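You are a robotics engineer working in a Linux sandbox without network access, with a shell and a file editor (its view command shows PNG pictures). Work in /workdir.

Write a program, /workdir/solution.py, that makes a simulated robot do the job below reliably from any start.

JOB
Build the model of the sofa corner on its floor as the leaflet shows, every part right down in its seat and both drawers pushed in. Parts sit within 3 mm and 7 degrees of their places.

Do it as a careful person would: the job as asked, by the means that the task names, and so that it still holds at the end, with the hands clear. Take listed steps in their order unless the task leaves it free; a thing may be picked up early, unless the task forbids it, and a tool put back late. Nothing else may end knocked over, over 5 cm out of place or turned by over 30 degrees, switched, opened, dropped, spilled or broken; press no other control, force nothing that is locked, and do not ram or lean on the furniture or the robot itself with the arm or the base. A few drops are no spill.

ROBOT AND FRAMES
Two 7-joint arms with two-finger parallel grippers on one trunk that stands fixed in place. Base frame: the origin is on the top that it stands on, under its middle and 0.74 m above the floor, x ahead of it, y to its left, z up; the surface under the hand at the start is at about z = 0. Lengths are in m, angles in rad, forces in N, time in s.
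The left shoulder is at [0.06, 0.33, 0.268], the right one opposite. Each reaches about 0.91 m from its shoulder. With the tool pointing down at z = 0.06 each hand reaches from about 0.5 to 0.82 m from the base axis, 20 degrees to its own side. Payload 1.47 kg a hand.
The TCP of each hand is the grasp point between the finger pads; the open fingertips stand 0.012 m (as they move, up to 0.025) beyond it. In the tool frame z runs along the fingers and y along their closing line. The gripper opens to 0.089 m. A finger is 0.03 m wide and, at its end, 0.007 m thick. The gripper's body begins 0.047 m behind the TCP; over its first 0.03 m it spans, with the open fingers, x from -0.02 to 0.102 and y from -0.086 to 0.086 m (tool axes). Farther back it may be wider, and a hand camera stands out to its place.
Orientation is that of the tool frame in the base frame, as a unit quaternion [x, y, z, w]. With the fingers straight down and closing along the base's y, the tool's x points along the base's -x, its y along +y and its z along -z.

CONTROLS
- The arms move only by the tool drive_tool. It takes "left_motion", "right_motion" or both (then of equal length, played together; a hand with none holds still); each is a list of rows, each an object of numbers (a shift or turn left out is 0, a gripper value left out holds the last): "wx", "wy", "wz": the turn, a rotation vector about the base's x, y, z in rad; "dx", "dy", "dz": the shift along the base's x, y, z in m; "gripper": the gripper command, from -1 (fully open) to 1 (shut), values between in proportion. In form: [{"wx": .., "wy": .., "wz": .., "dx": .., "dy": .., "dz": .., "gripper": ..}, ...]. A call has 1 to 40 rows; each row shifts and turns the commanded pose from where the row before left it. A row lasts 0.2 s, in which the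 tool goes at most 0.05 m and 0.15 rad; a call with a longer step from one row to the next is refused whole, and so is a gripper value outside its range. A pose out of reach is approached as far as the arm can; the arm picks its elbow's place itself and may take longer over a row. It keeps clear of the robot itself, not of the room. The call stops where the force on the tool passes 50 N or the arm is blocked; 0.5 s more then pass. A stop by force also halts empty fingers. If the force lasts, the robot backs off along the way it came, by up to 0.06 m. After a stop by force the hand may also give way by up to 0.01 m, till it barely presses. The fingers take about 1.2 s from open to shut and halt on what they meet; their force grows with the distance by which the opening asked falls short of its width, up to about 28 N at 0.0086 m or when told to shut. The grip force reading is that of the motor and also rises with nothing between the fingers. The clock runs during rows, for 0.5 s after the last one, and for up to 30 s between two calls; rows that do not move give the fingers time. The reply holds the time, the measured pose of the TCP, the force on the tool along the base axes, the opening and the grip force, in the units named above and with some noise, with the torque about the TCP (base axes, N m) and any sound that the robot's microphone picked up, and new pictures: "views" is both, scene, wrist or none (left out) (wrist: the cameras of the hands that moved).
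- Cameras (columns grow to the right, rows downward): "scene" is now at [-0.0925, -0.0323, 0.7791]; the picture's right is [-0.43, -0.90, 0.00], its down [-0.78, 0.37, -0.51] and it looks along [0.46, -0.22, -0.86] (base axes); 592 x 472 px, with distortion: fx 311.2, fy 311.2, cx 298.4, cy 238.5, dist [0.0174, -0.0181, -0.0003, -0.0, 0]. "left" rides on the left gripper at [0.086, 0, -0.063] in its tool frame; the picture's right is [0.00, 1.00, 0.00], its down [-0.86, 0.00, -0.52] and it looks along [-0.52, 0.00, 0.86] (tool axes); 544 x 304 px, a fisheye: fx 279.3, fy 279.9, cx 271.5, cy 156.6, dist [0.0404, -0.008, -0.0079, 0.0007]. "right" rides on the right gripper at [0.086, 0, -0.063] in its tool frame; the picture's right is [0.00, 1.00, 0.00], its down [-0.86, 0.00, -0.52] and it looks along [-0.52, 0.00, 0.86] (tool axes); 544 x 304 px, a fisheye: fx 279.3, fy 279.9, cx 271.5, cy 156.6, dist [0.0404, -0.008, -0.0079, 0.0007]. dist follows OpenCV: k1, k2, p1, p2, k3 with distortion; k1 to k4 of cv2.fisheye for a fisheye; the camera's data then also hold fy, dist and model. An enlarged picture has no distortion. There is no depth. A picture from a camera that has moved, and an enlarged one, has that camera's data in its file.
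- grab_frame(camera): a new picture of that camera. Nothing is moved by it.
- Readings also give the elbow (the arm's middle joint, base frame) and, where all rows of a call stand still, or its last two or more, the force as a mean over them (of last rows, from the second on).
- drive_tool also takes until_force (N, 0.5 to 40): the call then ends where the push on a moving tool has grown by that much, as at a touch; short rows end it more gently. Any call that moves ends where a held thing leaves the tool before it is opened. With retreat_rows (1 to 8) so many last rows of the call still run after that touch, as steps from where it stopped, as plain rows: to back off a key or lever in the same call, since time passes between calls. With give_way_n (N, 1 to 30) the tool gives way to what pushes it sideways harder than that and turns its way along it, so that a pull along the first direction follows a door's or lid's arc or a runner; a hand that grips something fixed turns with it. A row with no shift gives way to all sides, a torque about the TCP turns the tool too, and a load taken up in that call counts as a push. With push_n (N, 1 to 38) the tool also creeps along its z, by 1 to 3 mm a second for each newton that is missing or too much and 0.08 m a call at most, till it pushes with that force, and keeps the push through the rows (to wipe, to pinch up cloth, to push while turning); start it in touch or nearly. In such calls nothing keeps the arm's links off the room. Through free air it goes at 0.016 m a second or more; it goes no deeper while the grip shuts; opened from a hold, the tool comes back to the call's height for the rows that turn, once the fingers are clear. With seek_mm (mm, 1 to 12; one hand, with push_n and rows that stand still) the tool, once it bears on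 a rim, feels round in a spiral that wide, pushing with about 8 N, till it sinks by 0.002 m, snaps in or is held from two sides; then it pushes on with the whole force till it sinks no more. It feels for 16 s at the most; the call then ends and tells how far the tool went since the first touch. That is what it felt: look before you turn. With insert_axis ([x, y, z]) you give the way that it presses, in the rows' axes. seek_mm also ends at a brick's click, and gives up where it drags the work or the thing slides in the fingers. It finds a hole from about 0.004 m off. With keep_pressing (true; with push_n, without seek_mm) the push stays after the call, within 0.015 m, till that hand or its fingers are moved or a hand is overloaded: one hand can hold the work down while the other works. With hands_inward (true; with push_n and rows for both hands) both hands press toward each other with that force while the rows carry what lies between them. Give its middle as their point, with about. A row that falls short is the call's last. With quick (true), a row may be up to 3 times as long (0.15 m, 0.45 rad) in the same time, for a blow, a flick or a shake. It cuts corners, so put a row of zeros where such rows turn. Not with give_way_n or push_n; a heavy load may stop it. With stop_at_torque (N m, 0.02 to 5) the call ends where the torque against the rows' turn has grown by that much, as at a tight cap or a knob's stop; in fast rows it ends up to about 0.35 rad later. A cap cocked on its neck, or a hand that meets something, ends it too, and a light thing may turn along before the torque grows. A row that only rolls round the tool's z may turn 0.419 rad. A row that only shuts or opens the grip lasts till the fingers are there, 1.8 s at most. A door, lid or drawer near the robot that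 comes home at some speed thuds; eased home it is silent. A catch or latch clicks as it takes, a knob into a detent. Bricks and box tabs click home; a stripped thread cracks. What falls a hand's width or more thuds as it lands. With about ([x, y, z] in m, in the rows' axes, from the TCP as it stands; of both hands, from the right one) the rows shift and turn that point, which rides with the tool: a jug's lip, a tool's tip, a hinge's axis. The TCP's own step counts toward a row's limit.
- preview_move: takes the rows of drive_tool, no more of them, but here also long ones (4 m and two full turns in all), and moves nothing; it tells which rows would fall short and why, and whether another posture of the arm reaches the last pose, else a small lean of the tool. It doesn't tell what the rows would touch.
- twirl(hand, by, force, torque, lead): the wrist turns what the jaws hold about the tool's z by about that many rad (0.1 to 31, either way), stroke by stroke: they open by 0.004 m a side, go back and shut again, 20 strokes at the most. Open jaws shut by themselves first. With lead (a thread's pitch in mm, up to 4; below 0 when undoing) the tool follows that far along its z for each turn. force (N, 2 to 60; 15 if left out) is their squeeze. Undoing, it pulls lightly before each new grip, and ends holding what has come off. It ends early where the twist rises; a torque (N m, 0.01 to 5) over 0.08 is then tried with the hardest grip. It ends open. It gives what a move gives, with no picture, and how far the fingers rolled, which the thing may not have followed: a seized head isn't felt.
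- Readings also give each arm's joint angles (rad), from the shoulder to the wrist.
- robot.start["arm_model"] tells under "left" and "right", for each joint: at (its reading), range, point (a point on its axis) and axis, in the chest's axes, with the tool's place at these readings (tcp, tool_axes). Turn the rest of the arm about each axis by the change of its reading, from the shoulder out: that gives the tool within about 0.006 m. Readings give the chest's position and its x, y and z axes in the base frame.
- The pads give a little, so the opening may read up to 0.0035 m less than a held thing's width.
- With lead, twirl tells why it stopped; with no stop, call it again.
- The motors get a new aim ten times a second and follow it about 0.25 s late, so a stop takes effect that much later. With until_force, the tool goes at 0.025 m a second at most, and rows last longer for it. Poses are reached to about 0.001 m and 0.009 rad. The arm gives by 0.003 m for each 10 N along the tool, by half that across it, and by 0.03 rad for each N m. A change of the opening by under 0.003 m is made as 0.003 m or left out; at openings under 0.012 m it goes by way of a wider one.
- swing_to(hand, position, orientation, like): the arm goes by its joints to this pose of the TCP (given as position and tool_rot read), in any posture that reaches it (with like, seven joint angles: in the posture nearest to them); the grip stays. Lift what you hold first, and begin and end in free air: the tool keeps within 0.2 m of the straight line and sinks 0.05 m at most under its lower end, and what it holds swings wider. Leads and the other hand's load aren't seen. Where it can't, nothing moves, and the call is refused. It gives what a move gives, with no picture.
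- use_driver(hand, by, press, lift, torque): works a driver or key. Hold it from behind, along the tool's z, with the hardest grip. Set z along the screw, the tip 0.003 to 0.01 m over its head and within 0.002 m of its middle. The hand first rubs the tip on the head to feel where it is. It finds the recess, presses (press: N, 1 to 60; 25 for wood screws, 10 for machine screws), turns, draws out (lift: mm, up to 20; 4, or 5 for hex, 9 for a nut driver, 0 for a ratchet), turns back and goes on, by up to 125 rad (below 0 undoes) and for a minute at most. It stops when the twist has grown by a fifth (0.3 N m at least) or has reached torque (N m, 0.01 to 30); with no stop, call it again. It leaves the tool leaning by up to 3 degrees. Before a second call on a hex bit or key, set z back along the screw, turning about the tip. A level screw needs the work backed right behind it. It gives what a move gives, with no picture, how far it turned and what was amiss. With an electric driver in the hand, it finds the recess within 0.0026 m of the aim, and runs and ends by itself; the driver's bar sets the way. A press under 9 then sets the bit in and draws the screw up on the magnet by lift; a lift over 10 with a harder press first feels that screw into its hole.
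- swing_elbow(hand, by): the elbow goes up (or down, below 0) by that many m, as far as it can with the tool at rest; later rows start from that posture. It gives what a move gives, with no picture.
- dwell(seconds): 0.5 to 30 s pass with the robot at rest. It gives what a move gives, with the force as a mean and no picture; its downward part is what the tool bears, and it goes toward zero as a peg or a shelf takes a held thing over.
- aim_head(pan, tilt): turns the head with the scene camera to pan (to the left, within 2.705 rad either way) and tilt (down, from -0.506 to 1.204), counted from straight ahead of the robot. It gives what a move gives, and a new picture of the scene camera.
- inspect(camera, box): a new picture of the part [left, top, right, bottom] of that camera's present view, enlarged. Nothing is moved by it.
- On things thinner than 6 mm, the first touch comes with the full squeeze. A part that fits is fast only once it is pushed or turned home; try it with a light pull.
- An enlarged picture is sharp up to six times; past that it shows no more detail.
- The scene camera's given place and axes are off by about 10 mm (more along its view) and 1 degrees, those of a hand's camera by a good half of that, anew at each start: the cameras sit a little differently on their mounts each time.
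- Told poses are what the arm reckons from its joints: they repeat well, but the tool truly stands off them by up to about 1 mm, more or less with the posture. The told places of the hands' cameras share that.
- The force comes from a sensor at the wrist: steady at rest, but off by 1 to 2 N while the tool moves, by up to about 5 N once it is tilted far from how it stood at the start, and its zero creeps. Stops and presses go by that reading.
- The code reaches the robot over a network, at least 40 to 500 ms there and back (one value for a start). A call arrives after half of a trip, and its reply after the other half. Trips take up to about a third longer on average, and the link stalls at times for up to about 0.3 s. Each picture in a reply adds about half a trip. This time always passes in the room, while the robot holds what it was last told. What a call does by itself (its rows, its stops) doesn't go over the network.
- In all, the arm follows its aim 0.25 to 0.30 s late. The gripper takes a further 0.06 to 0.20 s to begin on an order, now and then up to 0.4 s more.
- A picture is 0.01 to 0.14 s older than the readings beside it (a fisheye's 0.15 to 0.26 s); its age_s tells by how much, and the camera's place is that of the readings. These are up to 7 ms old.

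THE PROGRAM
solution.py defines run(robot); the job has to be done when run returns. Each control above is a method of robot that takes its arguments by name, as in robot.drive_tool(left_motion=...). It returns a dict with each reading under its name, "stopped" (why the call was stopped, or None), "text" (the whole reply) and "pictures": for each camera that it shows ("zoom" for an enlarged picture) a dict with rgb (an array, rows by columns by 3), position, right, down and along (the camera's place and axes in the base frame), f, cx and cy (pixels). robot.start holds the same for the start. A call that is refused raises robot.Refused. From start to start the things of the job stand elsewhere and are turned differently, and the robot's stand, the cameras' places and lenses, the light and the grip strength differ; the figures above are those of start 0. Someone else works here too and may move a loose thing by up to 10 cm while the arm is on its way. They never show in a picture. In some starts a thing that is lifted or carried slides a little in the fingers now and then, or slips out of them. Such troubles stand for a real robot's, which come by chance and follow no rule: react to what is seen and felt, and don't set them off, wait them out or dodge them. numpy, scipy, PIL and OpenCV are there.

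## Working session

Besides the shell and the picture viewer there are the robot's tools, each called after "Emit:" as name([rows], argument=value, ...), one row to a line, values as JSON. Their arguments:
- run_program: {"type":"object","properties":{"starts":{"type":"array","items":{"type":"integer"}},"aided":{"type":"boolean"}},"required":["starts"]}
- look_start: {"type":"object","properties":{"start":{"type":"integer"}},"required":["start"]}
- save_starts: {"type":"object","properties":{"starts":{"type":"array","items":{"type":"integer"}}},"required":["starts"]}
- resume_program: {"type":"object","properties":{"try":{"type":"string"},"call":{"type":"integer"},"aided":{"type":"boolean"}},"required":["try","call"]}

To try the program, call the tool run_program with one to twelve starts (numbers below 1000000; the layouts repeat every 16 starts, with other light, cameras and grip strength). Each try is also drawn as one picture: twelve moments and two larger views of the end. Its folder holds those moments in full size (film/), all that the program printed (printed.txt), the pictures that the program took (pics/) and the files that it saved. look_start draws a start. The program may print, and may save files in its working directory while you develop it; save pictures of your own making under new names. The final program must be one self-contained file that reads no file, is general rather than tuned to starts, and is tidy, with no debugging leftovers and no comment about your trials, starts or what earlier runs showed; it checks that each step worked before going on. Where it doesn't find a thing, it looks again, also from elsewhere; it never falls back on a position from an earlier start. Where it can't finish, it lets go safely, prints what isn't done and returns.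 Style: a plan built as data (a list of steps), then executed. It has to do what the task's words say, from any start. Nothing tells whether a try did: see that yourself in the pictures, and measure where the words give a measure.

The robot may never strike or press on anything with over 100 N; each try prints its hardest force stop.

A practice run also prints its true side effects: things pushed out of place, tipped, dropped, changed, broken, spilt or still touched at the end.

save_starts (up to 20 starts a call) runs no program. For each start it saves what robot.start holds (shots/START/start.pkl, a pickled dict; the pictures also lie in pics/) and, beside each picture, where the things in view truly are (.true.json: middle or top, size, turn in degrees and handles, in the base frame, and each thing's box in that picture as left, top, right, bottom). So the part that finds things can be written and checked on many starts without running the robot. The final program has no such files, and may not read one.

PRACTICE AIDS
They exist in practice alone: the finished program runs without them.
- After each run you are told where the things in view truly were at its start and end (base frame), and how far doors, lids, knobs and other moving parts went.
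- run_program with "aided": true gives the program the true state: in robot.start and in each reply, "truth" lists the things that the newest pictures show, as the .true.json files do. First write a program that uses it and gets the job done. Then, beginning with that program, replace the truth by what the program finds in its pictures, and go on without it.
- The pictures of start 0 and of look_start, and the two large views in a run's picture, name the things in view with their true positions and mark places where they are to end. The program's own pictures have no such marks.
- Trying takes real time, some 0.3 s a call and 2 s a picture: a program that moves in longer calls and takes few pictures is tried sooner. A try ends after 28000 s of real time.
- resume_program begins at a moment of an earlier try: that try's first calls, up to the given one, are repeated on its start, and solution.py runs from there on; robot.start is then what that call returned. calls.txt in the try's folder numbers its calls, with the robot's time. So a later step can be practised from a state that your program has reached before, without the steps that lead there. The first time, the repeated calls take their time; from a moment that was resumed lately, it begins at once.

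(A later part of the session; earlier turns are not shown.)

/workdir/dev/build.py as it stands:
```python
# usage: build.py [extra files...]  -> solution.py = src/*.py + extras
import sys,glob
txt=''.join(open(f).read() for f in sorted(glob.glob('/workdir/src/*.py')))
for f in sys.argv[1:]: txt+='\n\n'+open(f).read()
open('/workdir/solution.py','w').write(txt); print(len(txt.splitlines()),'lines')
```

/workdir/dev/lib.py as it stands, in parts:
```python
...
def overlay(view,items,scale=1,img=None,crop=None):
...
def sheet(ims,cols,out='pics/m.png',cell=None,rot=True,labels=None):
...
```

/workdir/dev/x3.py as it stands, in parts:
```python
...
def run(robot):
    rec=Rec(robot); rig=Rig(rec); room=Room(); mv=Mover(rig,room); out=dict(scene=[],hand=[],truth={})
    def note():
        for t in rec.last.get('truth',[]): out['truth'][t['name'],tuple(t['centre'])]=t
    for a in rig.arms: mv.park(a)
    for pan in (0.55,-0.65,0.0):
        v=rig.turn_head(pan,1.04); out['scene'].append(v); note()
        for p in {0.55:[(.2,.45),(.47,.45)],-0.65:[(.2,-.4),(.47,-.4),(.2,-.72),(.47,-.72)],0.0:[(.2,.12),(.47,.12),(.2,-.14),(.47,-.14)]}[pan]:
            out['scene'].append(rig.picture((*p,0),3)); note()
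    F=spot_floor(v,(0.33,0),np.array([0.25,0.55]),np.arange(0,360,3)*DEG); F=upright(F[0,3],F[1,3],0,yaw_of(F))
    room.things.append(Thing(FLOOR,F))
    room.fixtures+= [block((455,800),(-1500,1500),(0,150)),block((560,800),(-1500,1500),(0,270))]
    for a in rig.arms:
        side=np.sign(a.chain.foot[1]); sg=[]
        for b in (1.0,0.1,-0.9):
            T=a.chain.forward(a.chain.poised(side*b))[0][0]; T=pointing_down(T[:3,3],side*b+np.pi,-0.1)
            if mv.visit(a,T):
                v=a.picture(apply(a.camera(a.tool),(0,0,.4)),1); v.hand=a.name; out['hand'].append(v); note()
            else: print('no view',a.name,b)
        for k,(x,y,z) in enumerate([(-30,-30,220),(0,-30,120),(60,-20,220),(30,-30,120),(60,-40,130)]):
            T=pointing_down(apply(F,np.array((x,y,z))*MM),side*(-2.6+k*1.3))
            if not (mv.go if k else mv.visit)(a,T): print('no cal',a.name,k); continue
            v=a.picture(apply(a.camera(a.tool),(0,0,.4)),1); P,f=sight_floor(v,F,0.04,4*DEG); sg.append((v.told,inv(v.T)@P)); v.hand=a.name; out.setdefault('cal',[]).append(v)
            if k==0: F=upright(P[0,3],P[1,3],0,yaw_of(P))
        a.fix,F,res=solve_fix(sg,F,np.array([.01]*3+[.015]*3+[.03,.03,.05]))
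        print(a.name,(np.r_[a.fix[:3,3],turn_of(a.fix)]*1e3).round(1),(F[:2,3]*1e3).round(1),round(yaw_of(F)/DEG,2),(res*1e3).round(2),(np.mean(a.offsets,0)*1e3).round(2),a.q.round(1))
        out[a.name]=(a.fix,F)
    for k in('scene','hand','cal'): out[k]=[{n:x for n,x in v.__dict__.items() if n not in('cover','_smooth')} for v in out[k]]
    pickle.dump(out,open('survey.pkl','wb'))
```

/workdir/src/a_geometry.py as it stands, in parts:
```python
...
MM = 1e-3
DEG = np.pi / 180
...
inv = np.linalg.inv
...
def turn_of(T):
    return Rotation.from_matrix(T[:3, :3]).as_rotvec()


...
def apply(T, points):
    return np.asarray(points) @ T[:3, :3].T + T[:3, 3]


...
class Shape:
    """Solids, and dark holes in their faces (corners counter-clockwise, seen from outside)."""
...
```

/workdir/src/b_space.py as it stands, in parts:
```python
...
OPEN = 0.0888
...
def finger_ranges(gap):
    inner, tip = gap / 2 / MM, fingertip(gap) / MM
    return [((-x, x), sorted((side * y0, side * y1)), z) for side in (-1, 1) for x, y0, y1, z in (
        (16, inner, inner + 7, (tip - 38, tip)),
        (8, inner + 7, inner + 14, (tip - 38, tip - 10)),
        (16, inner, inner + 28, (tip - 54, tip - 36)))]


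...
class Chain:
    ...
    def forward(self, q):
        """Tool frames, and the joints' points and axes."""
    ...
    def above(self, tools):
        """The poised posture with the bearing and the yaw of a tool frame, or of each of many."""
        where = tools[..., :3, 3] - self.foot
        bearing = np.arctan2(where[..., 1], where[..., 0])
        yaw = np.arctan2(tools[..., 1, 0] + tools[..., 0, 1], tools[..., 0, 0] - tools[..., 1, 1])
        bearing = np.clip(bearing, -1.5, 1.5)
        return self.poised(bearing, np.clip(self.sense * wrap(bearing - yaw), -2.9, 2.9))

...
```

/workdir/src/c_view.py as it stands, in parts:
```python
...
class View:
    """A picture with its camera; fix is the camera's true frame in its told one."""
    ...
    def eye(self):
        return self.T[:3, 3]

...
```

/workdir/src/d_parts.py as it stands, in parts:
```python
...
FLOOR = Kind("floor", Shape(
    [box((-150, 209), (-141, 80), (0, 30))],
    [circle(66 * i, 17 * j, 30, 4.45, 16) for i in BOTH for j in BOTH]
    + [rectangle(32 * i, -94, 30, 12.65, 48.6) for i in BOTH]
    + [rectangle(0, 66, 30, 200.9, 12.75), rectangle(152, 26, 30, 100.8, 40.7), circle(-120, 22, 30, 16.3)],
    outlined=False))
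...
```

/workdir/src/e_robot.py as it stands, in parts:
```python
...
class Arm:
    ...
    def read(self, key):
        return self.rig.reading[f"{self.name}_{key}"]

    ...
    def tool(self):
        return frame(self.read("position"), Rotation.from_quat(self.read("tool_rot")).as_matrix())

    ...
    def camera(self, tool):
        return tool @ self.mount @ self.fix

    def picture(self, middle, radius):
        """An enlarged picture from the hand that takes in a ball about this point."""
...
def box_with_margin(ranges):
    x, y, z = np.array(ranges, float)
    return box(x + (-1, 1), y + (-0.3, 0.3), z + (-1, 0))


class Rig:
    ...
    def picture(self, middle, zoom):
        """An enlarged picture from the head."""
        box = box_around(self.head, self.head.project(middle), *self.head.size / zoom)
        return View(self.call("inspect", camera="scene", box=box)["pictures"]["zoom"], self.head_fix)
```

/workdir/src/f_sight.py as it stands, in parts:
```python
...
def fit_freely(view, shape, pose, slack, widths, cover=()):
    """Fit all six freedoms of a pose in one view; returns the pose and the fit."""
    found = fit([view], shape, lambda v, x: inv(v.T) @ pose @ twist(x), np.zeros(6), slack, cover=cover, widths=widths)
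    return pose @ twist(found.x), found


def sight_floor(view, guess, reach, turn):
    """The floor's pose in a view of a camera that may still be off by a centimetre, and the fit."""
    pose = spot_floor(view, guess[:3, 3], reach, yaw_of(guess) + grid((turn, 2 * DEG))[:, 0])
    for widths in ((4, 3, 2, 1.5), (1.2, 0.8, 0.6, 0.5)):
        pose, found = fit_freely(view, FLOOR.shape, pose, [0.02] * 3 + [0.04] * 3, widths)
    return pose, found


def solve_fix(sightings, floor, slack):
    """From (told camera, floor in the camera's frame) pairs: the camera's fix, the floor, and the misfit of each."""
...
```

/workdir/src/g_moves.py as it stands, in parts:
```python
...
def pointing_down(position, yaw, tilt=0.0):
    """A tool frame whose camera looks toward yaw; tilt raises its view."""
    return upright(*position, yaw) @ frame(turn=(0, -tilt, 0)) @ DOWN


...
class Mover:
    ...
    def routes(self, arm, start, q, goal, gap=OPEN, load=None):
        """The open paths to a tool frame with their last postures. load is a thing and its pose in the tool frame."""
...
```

Emit:
run_program(starts=[1,2,3,4,5,6,7,8], aided=true)

```text
start 1: the program ran to its end; ended at 104 s after 80 calls; force stops 0; side effects: none; picture: runs/014_start1/film.png
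truly, at the start (base frame, m): model sofa leg middle [0.365, 0.152, 0.02], turned 170.0 degrees; model sofa leg middle [0.468, -0.131, 0.02], turned 126.0 degrees; model sofa leg middle [0.136, -0.169, 0.02], turned 99.0 degrees; model sofa base middle [0.295, 0.036, 0.012], turned -87.0 degrees; model seat pad middle [0.093, 0.2, 0.007], turned 69.0 degrees; model armrest middle [0.106, 0.047, 0.016], turned -70.0 degrees; model seat pad middle [0.375, 0.001, 0.007], turned -104.0 degrees; model armrest middle [0.165, 0.129, 0.016], turned -11.0 degrees; model sofa back middle [0.328, 0.291, 0.025], turned -14.0 degrees; model table trestle middle [0.149, -0.384, 0.025], turned -95.0 degrees; model table top middle [0.301, -0.503, 0.005], turned 94.0 degrees; model sideboard middle [0.387, -0.513, 0.039], turned -97.0 degrees; model drawer middle [0.31, -0.637, 0.01], turned -143.0 degrees; model drawer middle [0.393, -0.672, 0.01], turned -175.0 degrees; model window middle [0.509, -0.574, 0.076], turned -120.0 degrees; model leaflet middle [0.61, -0.177, 0.133], turned -88.0 degrees
truly, at the end (base frame, m): model sofa leg middle [0.365, 0.152, 0.02], turned 170.0 degrees; model sofa leg middle [0.13, -0.056, 0.02], turned -151.0 degrees; model sofa leg middle [0.468, -0.131, 0.02], turned 126.0 degrees; model sofa leg middle [0.136, -0.169, 0.02], turned 99.0 degrees; model sofa base middle [0.295, 0.036, 0.012], turned -87.0 degrees; model seat pad middle [0.093, 0.2, 0.007], turned 69.0 degrees; model armrest middle [0.106, 0.047, 0.016], turned -70.0 degrees; model seat pad middle [0.375, 0.001, 0.007], turned -104.0 degrees; model armrest middle [0.165, 0.129, 0.016], turned -11.0 degrees; model sofa back middle [0.328, 0.291, 0.025], turned -14.0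 degrees; model table trestle middle [0.149, -0.384, 0.025], turned -95.0 degrees; model table trestle middle [0.173, -0.517, 0.025], turned -103.0 degrees; model table top middle [0.301, -0.503, 0.005], turned 94.0 degrees; model lamp stand middle [0.238, -0.767, 0.056], turned -54.0 degrees; model sideboard middle [0.387, -0.513, 0.039], turned -97.0 degrees; model drawer middle [0.31, -0.637, 0.01], turned -143.0 degrees
left [ -2.3  -1.4   5.7   6.2 -14.7  19.6] [ 340.2 -220.3] -90.68 [0.22 0.23 0.2  0.47 2.58] [-0.29 -0.52 -0.01] [ 1.   0.8  0.3  1.2 -0.2  1.2  0.8]
right [  2.8   4.7 -12.3   2.   19.4  -1.2] [ 339.5 -219.9] -89.64 [1.75 5.1  2.61 4.67 1.73] [-0.48  0.59 -1.68] [ 0.6 -0.7 -0.4  2.9 -0.3  0.9 -0. ]

start 2: the program ran to its end; ended at 102 s after 78 calls; force stops 0; side effects: none; picture: runs/014_start2/film.png
truly, at the start (base frame, m): model sofa leg middle [0.078, 0.147, 0.02], turned 157.0 degrees; model sofa leg middle [0.338, 0.259, 0.02], turned 160.0 degrees; model sofa leg middle [0.388, 0.183, 0.02], turned 52.0 degrees; model sofa leg middle [0.326, 0.184, 0.02], turned -147.0 degrees; model sofa base middle [0.3, 0.032, 0.012], turned -88.0 degrees; model seat pad middle [0.382, -0.023, 0.007], turned -175.0 degrees; model armrest middle [0.153, -0.075, 0.016], turned -153.0 degrees; model seat pad middle [0.549, 0.0, 0.007], turned 9.0 degrees; model armrest middle [0.397, 0.045, 0.016], turned -106.0 degrees; model sofa back middle [0.552, 0.144, 0.025], turned -161.0 degrees; model table trestle middle [0.116, -0.428, 0.025], turned -94.0 degrees; model table trestle middle [0.215, -0.559, 0.025], turned -123.0 degrees; model table top middle [0.11, -0.51, 0.005], turned -135.0 degrees; model lamp stand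 middle [0.59, -0.668, 0.056], turned 77.0 degrees; model lampshade middle [0.163, -0.623, 0.014], turned -169.0 degrees; model sideboard middle [0.344, -0.514, 0.039], turned -28.0 degrees
truly, at the end (base frame, m): model sofa leg middle [0.078, 0.147, 0.02], turned 157.0 degrees; model sofa leg middle [0.338, 0.259, 0.02], turned 160.0 degrees; model sofa leg middle [0.388, 0.183, 0.02], turned 52.0 degrees; model sofa leg middle [0.326, 0.184, 0.02], turned -147.0 degrees; model sofa base middle [0.3, 0.032, 0.012], turned -88.0 degrees; model seat pad middle [0.382, -0.023, 0.007], turned -175.0 degrees; model armrest middle [0.153, -0.075, 0.016], turned -153.0 degrees; model seat pad middle [0.549, 0.0, 0.007], turned 9.0 degrees; model armrest middle [0.397, 0.045, 0.016], turned -106.0 degrees; model sofa back middle [0.552, 0.144, 0.025], turned -161.0 degrees; model table trestle middle [0.116, -0.428, 0.025], turned -94.0 degrees; model table trestle middle [0.215, -0.559, 0.025], turned -123.0 degrees; model table top middle [0.11, -0.51, 0.005], turned -135.0 degrees; model lamp stand middle [0.59, -0.668, 0.056], turned 77.0 degrees; model lampshade middle [0.163, -0.623, 0.014], turned -169.0 degrees; model sideboard middle [0.344, -0.514, 0.039], turned -28.0 degrees
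left [-4.2  1.5 -2.3 -3.6 -7.   6.9] [ 339.1 -219.8] -89.98 [0.33 0.3  0.48 0.35 0.55] [-0.35 -0.54  0.17] [ 1.   0.8  0.3  1.2 -0.2  1.2  0.8]
right [-5.9  1.1 11.4  2.9  3.6  7.3] [ 339.7 -219.9] -89.96 [0.48 0.31 0.53 0.48 4.72] [-0.13  0.41  0.07] [ 0.7 -0.8 -0.5  2.9 -0.4  1.  -0. ]

start 3: the program ran to its end; ended at 104 s after 76 calls; force stops 0; side effects: none; picture: runs/014_start3/film.png
truly, at the start (base frame, m): model sofa leg middle [0.446, 0.23, 0.02], turned 29.0 degrees; model sofa leg middle [0.079, 0.167, 0.02], turned 50.0 degrees; model sofa leg middle [0.121, 0.23, 0.02], turned -71.0 degrees; model sofa leg middle [0.449, 0.315, 0.02], turned 83.0 degrees; model sofa base middle [0.294, 0.256, 0.012], turned -96.0 degrees; model seat pad middle [0.388, 0.433, 0.007], turned -112.0 degrees; model armrest middle [0.56, 0.263, 0.016], turned 63.0 degrees; model seat pad middle [0.382, 0.192, 0.007], turned 87.0 degrees; model armrest middle [0.548, 0.323, 0.016], turned -32.0 degrees; model sofa back middle [0.478, 0.116, 0.025], turned 94.0 degrees; model table trestle middle [0.16, -0.243, 0.025], turned -129.0 degrees; model table trestle middle [0.287, -0.282, 0.025], turned -109.0 degrees; model table top middle [0.069, -0.143, 0.005], turned -85.0 degrees; model lamp stand middle [0.281, -0.48, 0.056], turned -138.0 degrees; model lampshade middle [0.196, -0.323, 0.014], turned -139.0 degrees; model sideboard middle [0.586, -0.373, 0.039], turned -85.0 degrees
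truly, at the end (base frame, m): model sofa leg middle [0.446, 0.23, 0.02], turned 29.0 degrees; model sofa leg middle [0.079, 0.167, 0.02], turned 50.0 degrees; model sofa leg middle [0.121, 0.23, 0.02], turned -71.0 degrees; model sofa leg middle [0.449, 0.315, 0.02], turned 83.0 degrees; model sofa base middle [0.294, 0.256, 0.012], turned -96.0 degrees; model seat pad middle [0.388, 0.433, 0.007], turned -112.0 degrees; model armrest middle [0.56, 0.263, 0.016], turned 63.0 degrees; model seat pad middle [0.382, 0.192, 0.007], turned 87.0 degrees; model armrest middle [0.548, 0.323, 0.016], turned -32.0 degrees; model sofa back middle [0.478, 0.116, 0.025], turned 94.0 degrees; model table trestle middle [0.16, -0.243, 0.025], turned -129.0 degrees; model table trestle middle [0.287, -0.282, 0.025], turned -109.0 degrees; model table top middle [0.069, -0.143, 0.005], turned -85.0 degrees; model lamp stand middle [0.281, -0.48, 0.056], turned -138.0 degrees; model lampshade middle [0.196, -0.323, 0.014], turned -139.0 degrees; model sideboard middle [0.586, -0.373, 0.039], turned -85.0 degrees
left [ -5.9   1.5   2.7   2.   -5.6 -13.3] [339.7 -20.1] -90.02 [0.3  0.25 0.29 0.18 0.21] [-0.18 -0.49  0.19] [ 0.8  0.2  0.2  2.1 -0.   0.8  0.5]
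right [ -0.5  -1.   -8.8 -10.6   9.2  -4.9] [339.7 -19.5] -89.63 [0.41 0.35 0.24 0.25 0.17] [-0.15  0.45  0.18] [ 1.  -0.3 -0.2  2.6 -0.1  0.8  0.3]

start 4: the program ran to its end; ended at 113 s after 78 calls; force stops 0; side effects: none; picture: runs/014_start4/film.png
truly, at the start (base frame, m): model sofa leg middle [0.425, 0.297, 0.02], turned 161.0 degrees; model sofa leg middle [0.332, 0.465, 0.02], turned -76.0 degrees; model sofa leg middle [0.435, 0.361, 0.02], turned -34.0 degrees; model sofa leg middle [0.161, 0.322, 0.02], turned -122.0 degrees; model sofa base middle [0.318, 0.351, 0.012], turned -103.0 degrees; model seat pad middle [0.206, 0.516, 0.007], turned 77.0 degrees; model armrest middle [0.29, 0.507, 0.016], turned 122.0 degrees; model seat pad middle [0.133, 0.204, 0.007], turned -151.0 degrees; model armrest middle [0.473, 0.117, 0.016], turned 160.0 degrees; model sofa back middle [0.508, 0.452, 0.025], turned 88.0 degrees; model table trestle middle [0.153, -0.095, 0.025], turned -75.0 degrees; model table trestle middle [0.208, -0.25, 0.025], turned -94.0 degrees; model table top middle [0.069, -0.144, 0.005], turned 99.0 degrees; model lamp stand middle [0.234, -0.205, 0.056], turned -166.0 degrees; model lampshade middle [0.361, -0.447, 0.014], turned -4.0 degrees; model sideboard middle [0.477, -0.032, 0.039], turned 89.0 degrees
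truly, at the end (base frame, m): model sofa leg middle [0.425, 0.297, 0.02], turned 161.0 degrees; model sofa leg middle [0.332, 0.465, 0.02], turned -76.0 degrees; model sofa leg middle [0.435, 0.361, 0.02], turned -34.0 degrees; model sofa leg middle [0.161, 0.322, 0.02], turned -122.0 degrees; model sofa base middle [0.318, 0.351, 0.012], turned -103.0 degrees; model seat pad middle [0.206, 0.516, 0.007], turned 77.0 degrees; model armrest middle [0.29, 0.507, 0.016], turned 122.0 degrees; model seat pad middle [0.133, 0.204, 0.007], turned -151.0 degrees; model armrest middle [0.473, 0.117, 0.016], turned 160.0 degrees; model sofa back middle [0.508, 0.452, 0.025], turned 88.0 degrees; model table trestle middle [0.153, -0.095, 0.025], turned -75.0 degrees; model table trestle middle [0.208, -0.25, 0.025], turned -94.0 degrees; model table top middle [0.069, -0.144, 0.005], turned 99.0 degrees; model lamp stand middle [0.234, -0.205, 0.056], turned -166.0 degrees; model lampshade middle [0.361, -0.447, 0.014], turned -4.0 degrees; model sideboard middle [0.477, -0.032, 0.039], turned 89.0 degrees
left [ 3.3  5.5 -0.4  1.   0.6  8. ] [340.8  79.7] -90.67 [0.3  0.4  0.5  0.75 3.15] [-0.18  0.5   0.15] [ 0.9 -0.1  0.   2.5 -0.   0.8  0.4]
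right [-4.9  2.6 -0.4  0.4  1.7 -0. ] [339.1  80.4] -89.82 [0.44 0.25 0.36 0.2  0.17] [ 0.54 -0.01  0.14] [ 1.  -0.  -0.   2.4  0.   0.8  0.4]

start 5: the program ran to its end; ended at 85 s after 65 calls; force stops 0; side effects: none; picture: runs/014_start5/film.png
truly, at the start (base frame, m): model sofa leg middle [0.227, 0.218, 0.02], turned -65.0 degrees; model sofa leg middle [0.112, -0.18, 0.02], turned 147.0 degrees; model sofa leg middle [0.046, -0.182, 0.02], turned -52.0 degrees; model sofa base middle [0.413, 0.233, 0.012], turned 156.0 degrees; model seat pad middle [0.426, -0.187, 0.007], turned 154.0 degrees; model armrest middle [0.122, 0.11, 0.016], turned 60.0 degrees; model seat pad middle [0.248, 0.021, 0.007], turned -133.0 degrees; model armrest middle [0.299, -0.061, 0.016], turned -56.0 degrees; model sofa back middle [0.376, 0.062, 0.025], turned -104.0 degrees; model table trestle middle [0.177, -0.526, 0.025], turned -68.0 degrees; model table trestle middle [0.177, -0.609, 0.025], turned -79.0 degrees; model table top middle [0.032, -0.531, 0.005], turned -64.0 degrees; model lamp stand middle [0.147, -0.687, 0.056], turned 134.0 degrees; model lampshade middle [0.421, -0.486, 0.014], turned -96.0 degrees; model sideboard middle [0.27, -0.552, 0.039], turned -176.0 degrees; model drawer middle [0.271, -0.687, 0.01], turned 113.0 degrees
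truly, at the end (base frame, m): model sofa leg middle [0.227, 0.218, 0.02], turned -65.0 degrees; model sofa leg middle [0.112, -0.18, 0.02], turned 147.0 degrees; model sofa leg middle [0.046, -0.182, 0.02], turned -52.0 degrees; model sofa leg middle [0.082, 0.027, 0.02], turned 98.0 degrees; model sofa base middle [0.413, 0.233, 0.012], turned 156.0 degrees; model seat pad middle [0.426, -0.187, 0.007], turned 154.0 degrees; model armrest middle [0.122, 0.11, 0.016], turned 60.0 degrees; model seat pad middle [0.248, 0.021, 0.007], turned -133.0 degrees; model armrest middle [0.299, -0.061, 0.016], turned -56.0 degrees; model sofa back middle [0.376, 0.062, 0.025], turned -104.0 degrees; model table trestle middle [0.177, -0.526, 0.025], turned -68.0 degrees; model table trestle middle [0.177, -0.609, 0.025], turned -79.0 degrees; model table top middle [0.032, -0.531, 0.005], turned -64.0 degrees; model lamp stand middle [0.147, -0.687, 0.056], turned 134.0 degrees; model lampshade middle [0.421, -0.486, 0.014], turned -96.0 degrees; model sideboard middle [0.27, -0.552, 0.039], turned -176.0 degrees
no cal left 1
no cal left 2
no cal left 3
no cal left 4
left [-0.5  3.9 -7.1  1.2 14.5  7.4] [ 286.9 -270.2] -90.13 [0.01] [-0.14  0.56  0.01] [ 1.2  0.4  0.   1.6 -0.   1.2  1.8]
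right [  7.7   6.7  -5.   -2.4 -16.    9.9] [ 290.3 -269.8] -90.15 [0.37 0.28 0.3  0.28 0.11] [ 0.62 -0.04 -0.07] [ 0.6 -1.1 -0.6  3.  -0.6  1.2 -0. ]

start 6: the program ran to its end; ended at 123 s after 76 calls; force stops 0; side effects: none; picture: runs/014_start6/film.png
truly, at the start (base frame, m): model sofa leg middle [0.27, 0.158, 0.02], turned 45.0 degrees; model sofa leg middle [0.145, -0.235, 0.02], turned -125.0 degrees; model sofa leg middle [0.138, 0.037, 0.02], turned -139.0 degrees; model sofa leg middle [0.355, 0.197, 0.02], turned 74.0 degrees; model sofa base middle [0.31, 0.043, 0.012], turned -85.0 degrees; model seat pad middle [0.561, 0.126, 0.007], turned -34.0 degrees; model armrest middle [0.233, 0.24, 0.016], turned 50.0 degrees; model seat pad middle [0.505, 0.038, 0.007], turned -162.0 degrees; model armrest middle [0.321, 0.209, 0.016], turned -2.0 degrees; model sofa back middle [0.408, 0.074, 0.025], turned -104.0 degrees; model table trestle middle [0.13, -0.41, 0.025], turned -76.0 degrees; model table trestle middle [0.225, -0.524, 0.025], turned -85.0 degrees; model table top middle [0.355, -0.512, 0.005], turned -113.0 degrees; model lamp stand middle [0.115, -0.524, 0.056], turned -11.0 degrees; model lampshade middle [0.159, -0.694, 0.014], turned 142.0 degrees; model sideboard middle [0.271, -0.658, 0.039], turned -80.0 degrees
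truly, at the end (base frame, m): model sofa leg middle [0.27, 0.158, 0.02], turned 45.0 degrees; model sofa leg middle [0.145, -0.235, 0.02], turned -125.0 degrees; model sofa leg middle [0.138, 0.037, 0.02], turned -139.0 degrees; model sofa leg middle [0.355, 0.197, 0.02], turned 74.0 degrees; model sofa base middle [0.31, 0.043, 0.012], turned -85.0 degrees; model seat pad middle [0.561, 0.126, 0.007], turned -34.0 degrees; model armrest middle [0.233, 0.24, 0.016], turned 50.0 degrees; model seat pad middle [0.505, 0.038, 0.007], turned -162.0 degrees; model armrest middle [0.321, 0.209, 0.016], turned -2.0 degrees; model sofa back middle [0.408, 0.074, 0.025], turned -104.0 degrees; model table trestle middle [0.13, -0.41, 0.025], turned -76.0 degrees; model table trestle middle [0.225, -0.524, 0.025], turned -85.0 degrees; model table top middle [0.355, -0.512, 0.005], turned -113.0 degrees; model lamp stand middle [0.115, -0.524, 0.056], turned -11.0 degrees; model lampshade middle [0.159, -0.694, 0.014], turned 142.0 degrees; model sideboard middle [0.271, -0.658, 0.039], turned -80.0 degrees
left [  1.1   2.4 -11.5   3.4   4.6 -13.4] [ 339.9 -219.8] -89.79 [0.56 0.4  0.24 0.28 0.27] [0.32 0.77 0.06] [ 1.   0.8  0.3  1.3 -0.2  1.2  0.8]
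right [-1.   2.1  0.1 -3.4 -5.6  7.5] [ 340.5 -220. ] -90.06 [0.43 0.21 0.21 0.33 0.2 ] [ 0.17 -0.57  0.08] [ 0.3 -0.7 -0.1  2.9 -0.1  0.9 -0.3]

start 7: the program ran to its end; ended at 126 s after 80 calls; force stops 0; side effects: none; picture: runs/014_start7/film.png
truly, at the start (base frame, m): model sofa leg middle [0.132, 0.116, 0.02], turned -154.0 degrees; model sofa leg middle [0.066, 0.191, 0.02], turned -37.0 degrees; model sofa leg middle [0.361, 0.408, 0.02], turned 96.0 degrees; model sofa leg middle [0.291, 0.448, 0.02], turned -87.0 degrees; model sofa base middle [0.312, 0.247, 0.012], turned -105.0 degrees; model seat pad middle [0.472, 0.45, 0.007], turned -102.0 degrees; model armrest middle [0.23, 0.389, 0.016], turned 135.0 degrees; model seat pad middle [0.464, 0.115, 0.007], turned 88.0 degrees; model armrest middle [0.361, 0.475, 0.016], turned 30.0 degrees; model sofa back middle [0.541, 0.295, 0.025], turned -142.0 degrees; model table trestle middle [0.128, -0.142, 0.025], turned -92.0 degrees; model table trestle middle [0.185, -0.335, 0.025], turned -69.0 degrees; model table top middle [0.307, -0.302, 0.005], turned -83.0 degrees; model lamp stand middle [0.1, -0.427, 0.056], turned -54.0 degrees; model lampshade middle [0.254, -0.481, 0.014], turned -132.0 degrees; model sideboard middle [0.394, -0.325, 0.039], turned -100.0 degrees
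truly, at the end (base frame, m): model sofa leg middle [0.132, 0.116, 0.02], turned -154.0 degrees; model sofa leg middle [0.066, 0.191, 0.02], turned -37.0 degrees; model sofa leg middle [0.361, 0.408, 0.02], turned 96.0 degrees; model sofa leg middle [0.291, 0.448, 0.02], turned -87.0 degrees; model sofa base middle [0.312, 0.247, 0.012], turned -105.0 degrees; model seat pad middle [0.472, 0.45, 0.007], turned -102.0 degrees; model armrest middle [0.23, 0.389, 0.016], turned 135.0 degrees; model seat pad middle [0.464, 0.115, 0.007], turned 88.0 degrees; model armrest middle [0.361, 0.475, 0.016], turned 30.0 degrees; model sofa back middle [0.541, 0.295, 0.025], turned -142.0 degrees; model table trestle middle [0.128, -0.142, 0.025], turned -92.0 degrees; model table trestle middle [0.185, -0.335, 0.025], turned -69.0 degrees; model table top middle [0.307, -0.302, 0.005], turned -83.0 degrees; model lamp stand middle [0.1, -0.427, 0.056], turned -54.0 degrees; model lampshade middle [0.254, -0.481, 0.014], turned -132.0 degrees; model sideboard middle [0.394, -0.325, 0.039], turned -100.0 degrees
left [ 2.6  1.   4.4 -2.3 -7.  11.1] [339.9 -19.4] -90.53 [0.39 0.38 0.53 0.6  3.1 ] [-0.01 -0.45  0.13] [ 0.7  0.1  0.3  2.2 -0.1  0.8  0.5]
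right [ -3.2   7.7   3.3 -12.5   3.6  -3.7] [339.3 -19.5] -89.62 [0.26 0.26 0.18 0.18 0.29] [ 0.1   0.34 -0.52] [ 1.  -0.3 -0.2  2.6 -0.1  0.8  0.3]

start 8: the program ran to its end; ended at 119 s after 80 calls; force stops 0; side effects: none; picture: runs/014_start8/film.png
truly, at the start (base frame, m): model sofa leg middle [0.17, 0.207, 0.02], turned 166.0 degrees; model sofa leg middle [0.496, -0.056, 0.02], turned 74.0 degrees; model sofa leg middle [0.165, -0.001, 0.02], turned 58.0 degrees; model sofa leg middle [0.336, -0.034, 0.02], turned 161.0 degrees; model sofa base middle [0.32, 0.089, 0.012], turned 66.0 degrees; model seat pad middle [0.459, 0.136, 0.007], turned 93.0 degrees; model armrest middle [0.16, 0.116, 0.016], turned -22.0 degrees; model seat pad middle [0.477, -0.152, 0.007], turned 1.0 degrees; model armrest middle [0.456, 0.219, 0.016], turned 19.0 degrees; model sofa back middle [0.567, 0.027, 0.025], turned -74.0 degrees; model table trestle middle [0.235, -0.47, 0.025], turned -77.0 degrees; model table trestle middle [0.159, -0.467, 0.025], turned -54.0 degrees; model table top middle [0.379, -0.538, 0.005], turned -90.0 degrees; model lamp stand middle [0.291, -0.567, 0.056], turned -53.0 degrees; model lampshade middle [0.214, -0.618, 0.014], turned 13.0 degrees; model sideboard middle [0.114, -0.592, 0.039], turned -100.0 degrees
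truly, at the end (base frame, m): model sofa leg middle [0.17, 0.207, 0.02], turned 166.0 degrees; model sofa leg middle [0.496, -0.056, 0.02], turned 74.0 degrees; model sofa leg middle [0.165, -0.001, 0.02], turned 58.0 degrees; model sofa leg middle [0.336, -0.034, 0.02], turned 161.0 degrees; model sofa base middle [0.32, 0.089, 0.012], turned 66.0 degrees; model seat pad middle [0.459, 0.136, 0.007], turned 93.0 degrees; model armrest middle [0.16, 0.116, 0.016], turned -22.0 degrees; model seat pad middle [0.477, -0.152, 0.007], turned 1.0 degrees; model armrest middle [0.456, 0.219, 0.016], turned 19.0 degrees; model sofa back middle [0.567, 0.027, 0.025], turned -74.0 degrees; model table trestle middle [0.235, -0.47, 0.025], turned -77.0 degrees; model table trestle middle [0.159, -0.467, 0.025], turned -54.0 degrees; model table top middle [0.379, -0.538, 0.005], turned -90.0 degrees; model lamp stand middle [0.291, -0.567, 0.056], turned -53.0 degrees; model lampshade middle [0.214, -0.618, 0.014], turned 13.0 degrees; model sideboard middle [0.114, -0.592, 0.039], turned -100.0 degrees
left [  2.1   2.3   5.5  -4.1 -17.7  18.1] [ 340.5 -219.5] -90.91 [0.55 0.37 0.49 0.69 2.82] [0.87 0.   0.03] [ 1.   0.7  0.2  1.3 -0.1  1.1  0.7]
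right [  3.2   1.6  -5.7 -11.1  -0.1   8.4] [ 339.9 -219.8] -90.04 [0.34 0.35 0.21 0.19 0.22] [-0.44 -0.52  0.05] [ 0.6 -0.7 -0.4  2.9 -0.4  0.9 -0. ]
```

```bash
cd /workdir && cat > dev/data.py <<'E'
exec(open('/workdir/dev/lib.py').read())
def mkview(d):
    v=View.__new__(View); v.__dict__.update(d); v._smooth=None; v.cover=[]
    if 'tool' in d: v.cover=[(Shape([box_with_margin(r) for r in finger_ranges(OPEN)]),v.tool)]
    return v
def survey(n):
    f=sorted(glob.glob(f'/workdir/runs/*_start{n}/survey.pkl'))[-1]; o=pickle.load(open(f,'rb'))
    for k in('scene','hand','cal'): o[k]=[mkview(d) for d in o[k]]
    return o
E
cat > dev/t12.py <<'E'
exec(open('/workdir/dev/data.py').read())
ims=[];lab=[]
for n,h,ks in((1,'right',range(5)),(4,'left',[3,4]),(7,'left',[4]),(2,'right',[4]),(8,'left',[4])):
    o=survey(n); V=[v for v in o['cal'] if v.hand==h]; F=o[h][1]
    for k in ks:
        P,f=sight_floor(V[k],F,0.04,4*DEG); print(n,h,k,(inv(F)@P)[:3,3]*1e3,turn_of(inv(F)@P)*1e3,round(f.match,2),round(f.seen,2),V[k].tool[:3,3])
        ims.append(overlay(V[k],[(FLOOR.shape,P)])); lab.append(f'{n}{h}{k}')
sheet(ims,5,cell=260,labels=lab)
E
rm -f pics/m.png; python dev/t12.py; grep -n "" runs/014_start1/calls.txt | tail -22 | tr '\n' ';'
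```

```text
1 right 0 [ -8.41   1.98 -14.14] [ 10.69   0.56 -11.43] 1.0 0.68 [ 0.31 -0.19  0.22]
1 right 1 [ 2.66  5.88 -9.23] [-18.88  -3.03  -9.65] 0.69 0.72 [ 0.31 -0.21  0.12]
1 right 2 [  8.68   5.25 -14.88] [ -6.39 -12.64 -14.1 ] 0.99 1.0 [ 0.32 -0.27  0.22]
1 right 3 [  2.12  -6.53 -10.01] [-43.03   4.51 -10.74] 0.75 0.86 [ 0.31 -0.24  0.12]
1 right 4 [ -3.24  -5.62 -13.33] [ -1.27  14.64 -12.45] 0.99 0.63 [ 0.3  -0.27  0.13]
4 left 3 [ 5.64  2.26 -2.84] [ 5.7  -3.13  5.95] 0.99 0.81 [0.31 0.06 0.12]
4 left 4 [-0.86  6.1  -2.42] [5.76 4.24 5.91] 1.0 0.54 [0.3  0.03 0.13]
7 left 4 [0.38 3.75 2.4 ] [-10.14   9.13  18.29] 0.93 0.54 [ 0.3  -0.08  0.13]
2 right 4 [3.03 9.85 2.56] [  4.67 -19.34  -6.41] 0.69 0.52 [ 0.3  -0.29  0.13]
8 left 4 [2.34 2.05 0.33] [-16.98   7.32  25.49] 0.72 0.59 [ 0.31 -0.28  0.13]
59:59 72.0 s inspect;60:60 73.9 s swing_to;61:61 74.0 s preview_move;62:62 75.7 s drive_tool;63:63 75.7 s inspect;64:64 77.9 s swing_to;65:65 78.0 s preview_move;66:66 80.6 s drive_tool;67:67 80.7 s inspect;68:68 80.9 s preview_move;69:69 85.1 s drive_tool;70:70 85.1 s inspect;71:71 85.3 s preview_move;72:72 93.9 s drive_tool;73:73 95.5 s drive_tool;74:74 95.6 s inspect;75:75 95.8 s preview_move;76:76 99.6 s drive_tool;77:77 99.7 s inspect;78:78 99.9 s preview_move;79:79 103.5 s drive_tool;80:80 103.5 s inspect;
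```

View /workdir/pics/m.png

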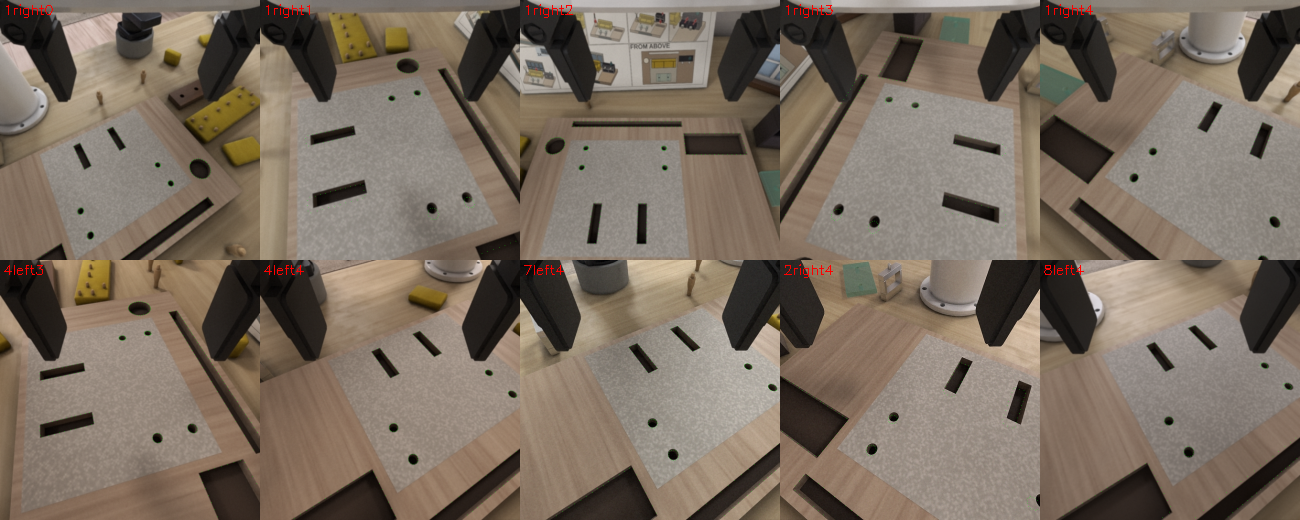

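```bash
cd /workdir && cat >> src/f_sight.py <<'E'


def calibrate(views, floor):
    """A hand camera's fix from its views of the floor, the high ones first; also the floor and each view's misfit."""
    slack = np.array([0.01] * 3 + [0.015] * 3 + [0.03, 0.03, 0.05])
    fix, sightings = np.eye(4), {}
    for index in [*range(len(views))] * 2:
        view = views[index]
        view.T = view.told @ fix
        if len(sightings) < 3:
            pose, found = sight_floor(view, floor, 0.04, 4 * DEG)
        else:
            pose, found = fit_freely(view, FLOOR.shape, floor, [0.003] * 3 + [0.006] * 3, (1.5, 1.0, 0.7, 0.5, 0.4, 0.3))
        sightings.pop(index, None)
        if found.match > 0.8:
            sightings[index] = view.told, inv(view.T) @ pose
        if sightings:
            fix, floor, misfits = solve_fix(list(sightings.values()), floor, slack)
    return fix, floor, misfits if sightings else []
E
python - <<'E'
s=open('/workdir/dev/x3.py').read()
a=s.index("        for k,(x,y,z) in enumerate"); b=s.index("        print(a.name,(np.r_")
s=s[:a]+'''        V=[]
        for k,(x,z,yaw) in enumerate([(-70,220,-2.4),(20,230,-0.3),(90,220,1.8),(30,130,0.8),(-20,130,-1.3)]):
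            for dx,dy in((0,0),(-50*side,20),(-100*side,40)):
                T=pointing_down(apply(F,np.array((dx+x*side,dy-20,z))*MM),side*yaw)
                q=a.chain.above(T)
                if k==0 and not mv.routes(a,a.chain.forward(q)[0][0],q,T): continue
                if (mv.go if k else mv.visit)(a,T): break
            else: print('no cal',a.name,k); continue
            v=a.picture(apply(a.camera(a.tool),(0,0,.4)),1); v.hand=a.name; out.setdefault('cal',[]).append(v); V.append(v)
        a.fix,F,res=calibrate(V,F); print((np.std(a.offsets,0)*1e3).round(2),end=' ')
'''+s[b:].replace(",(np.mean(a.offsets,0)*1e3).round(2),a.q.round(1))",",(np.mean(a.offsets,0)*1e3).round(2))")
open('/workdir/dev/x3.py','w').write(s)
E
python dev/build.py dev/x3.py
```

```text
1028 lines
```

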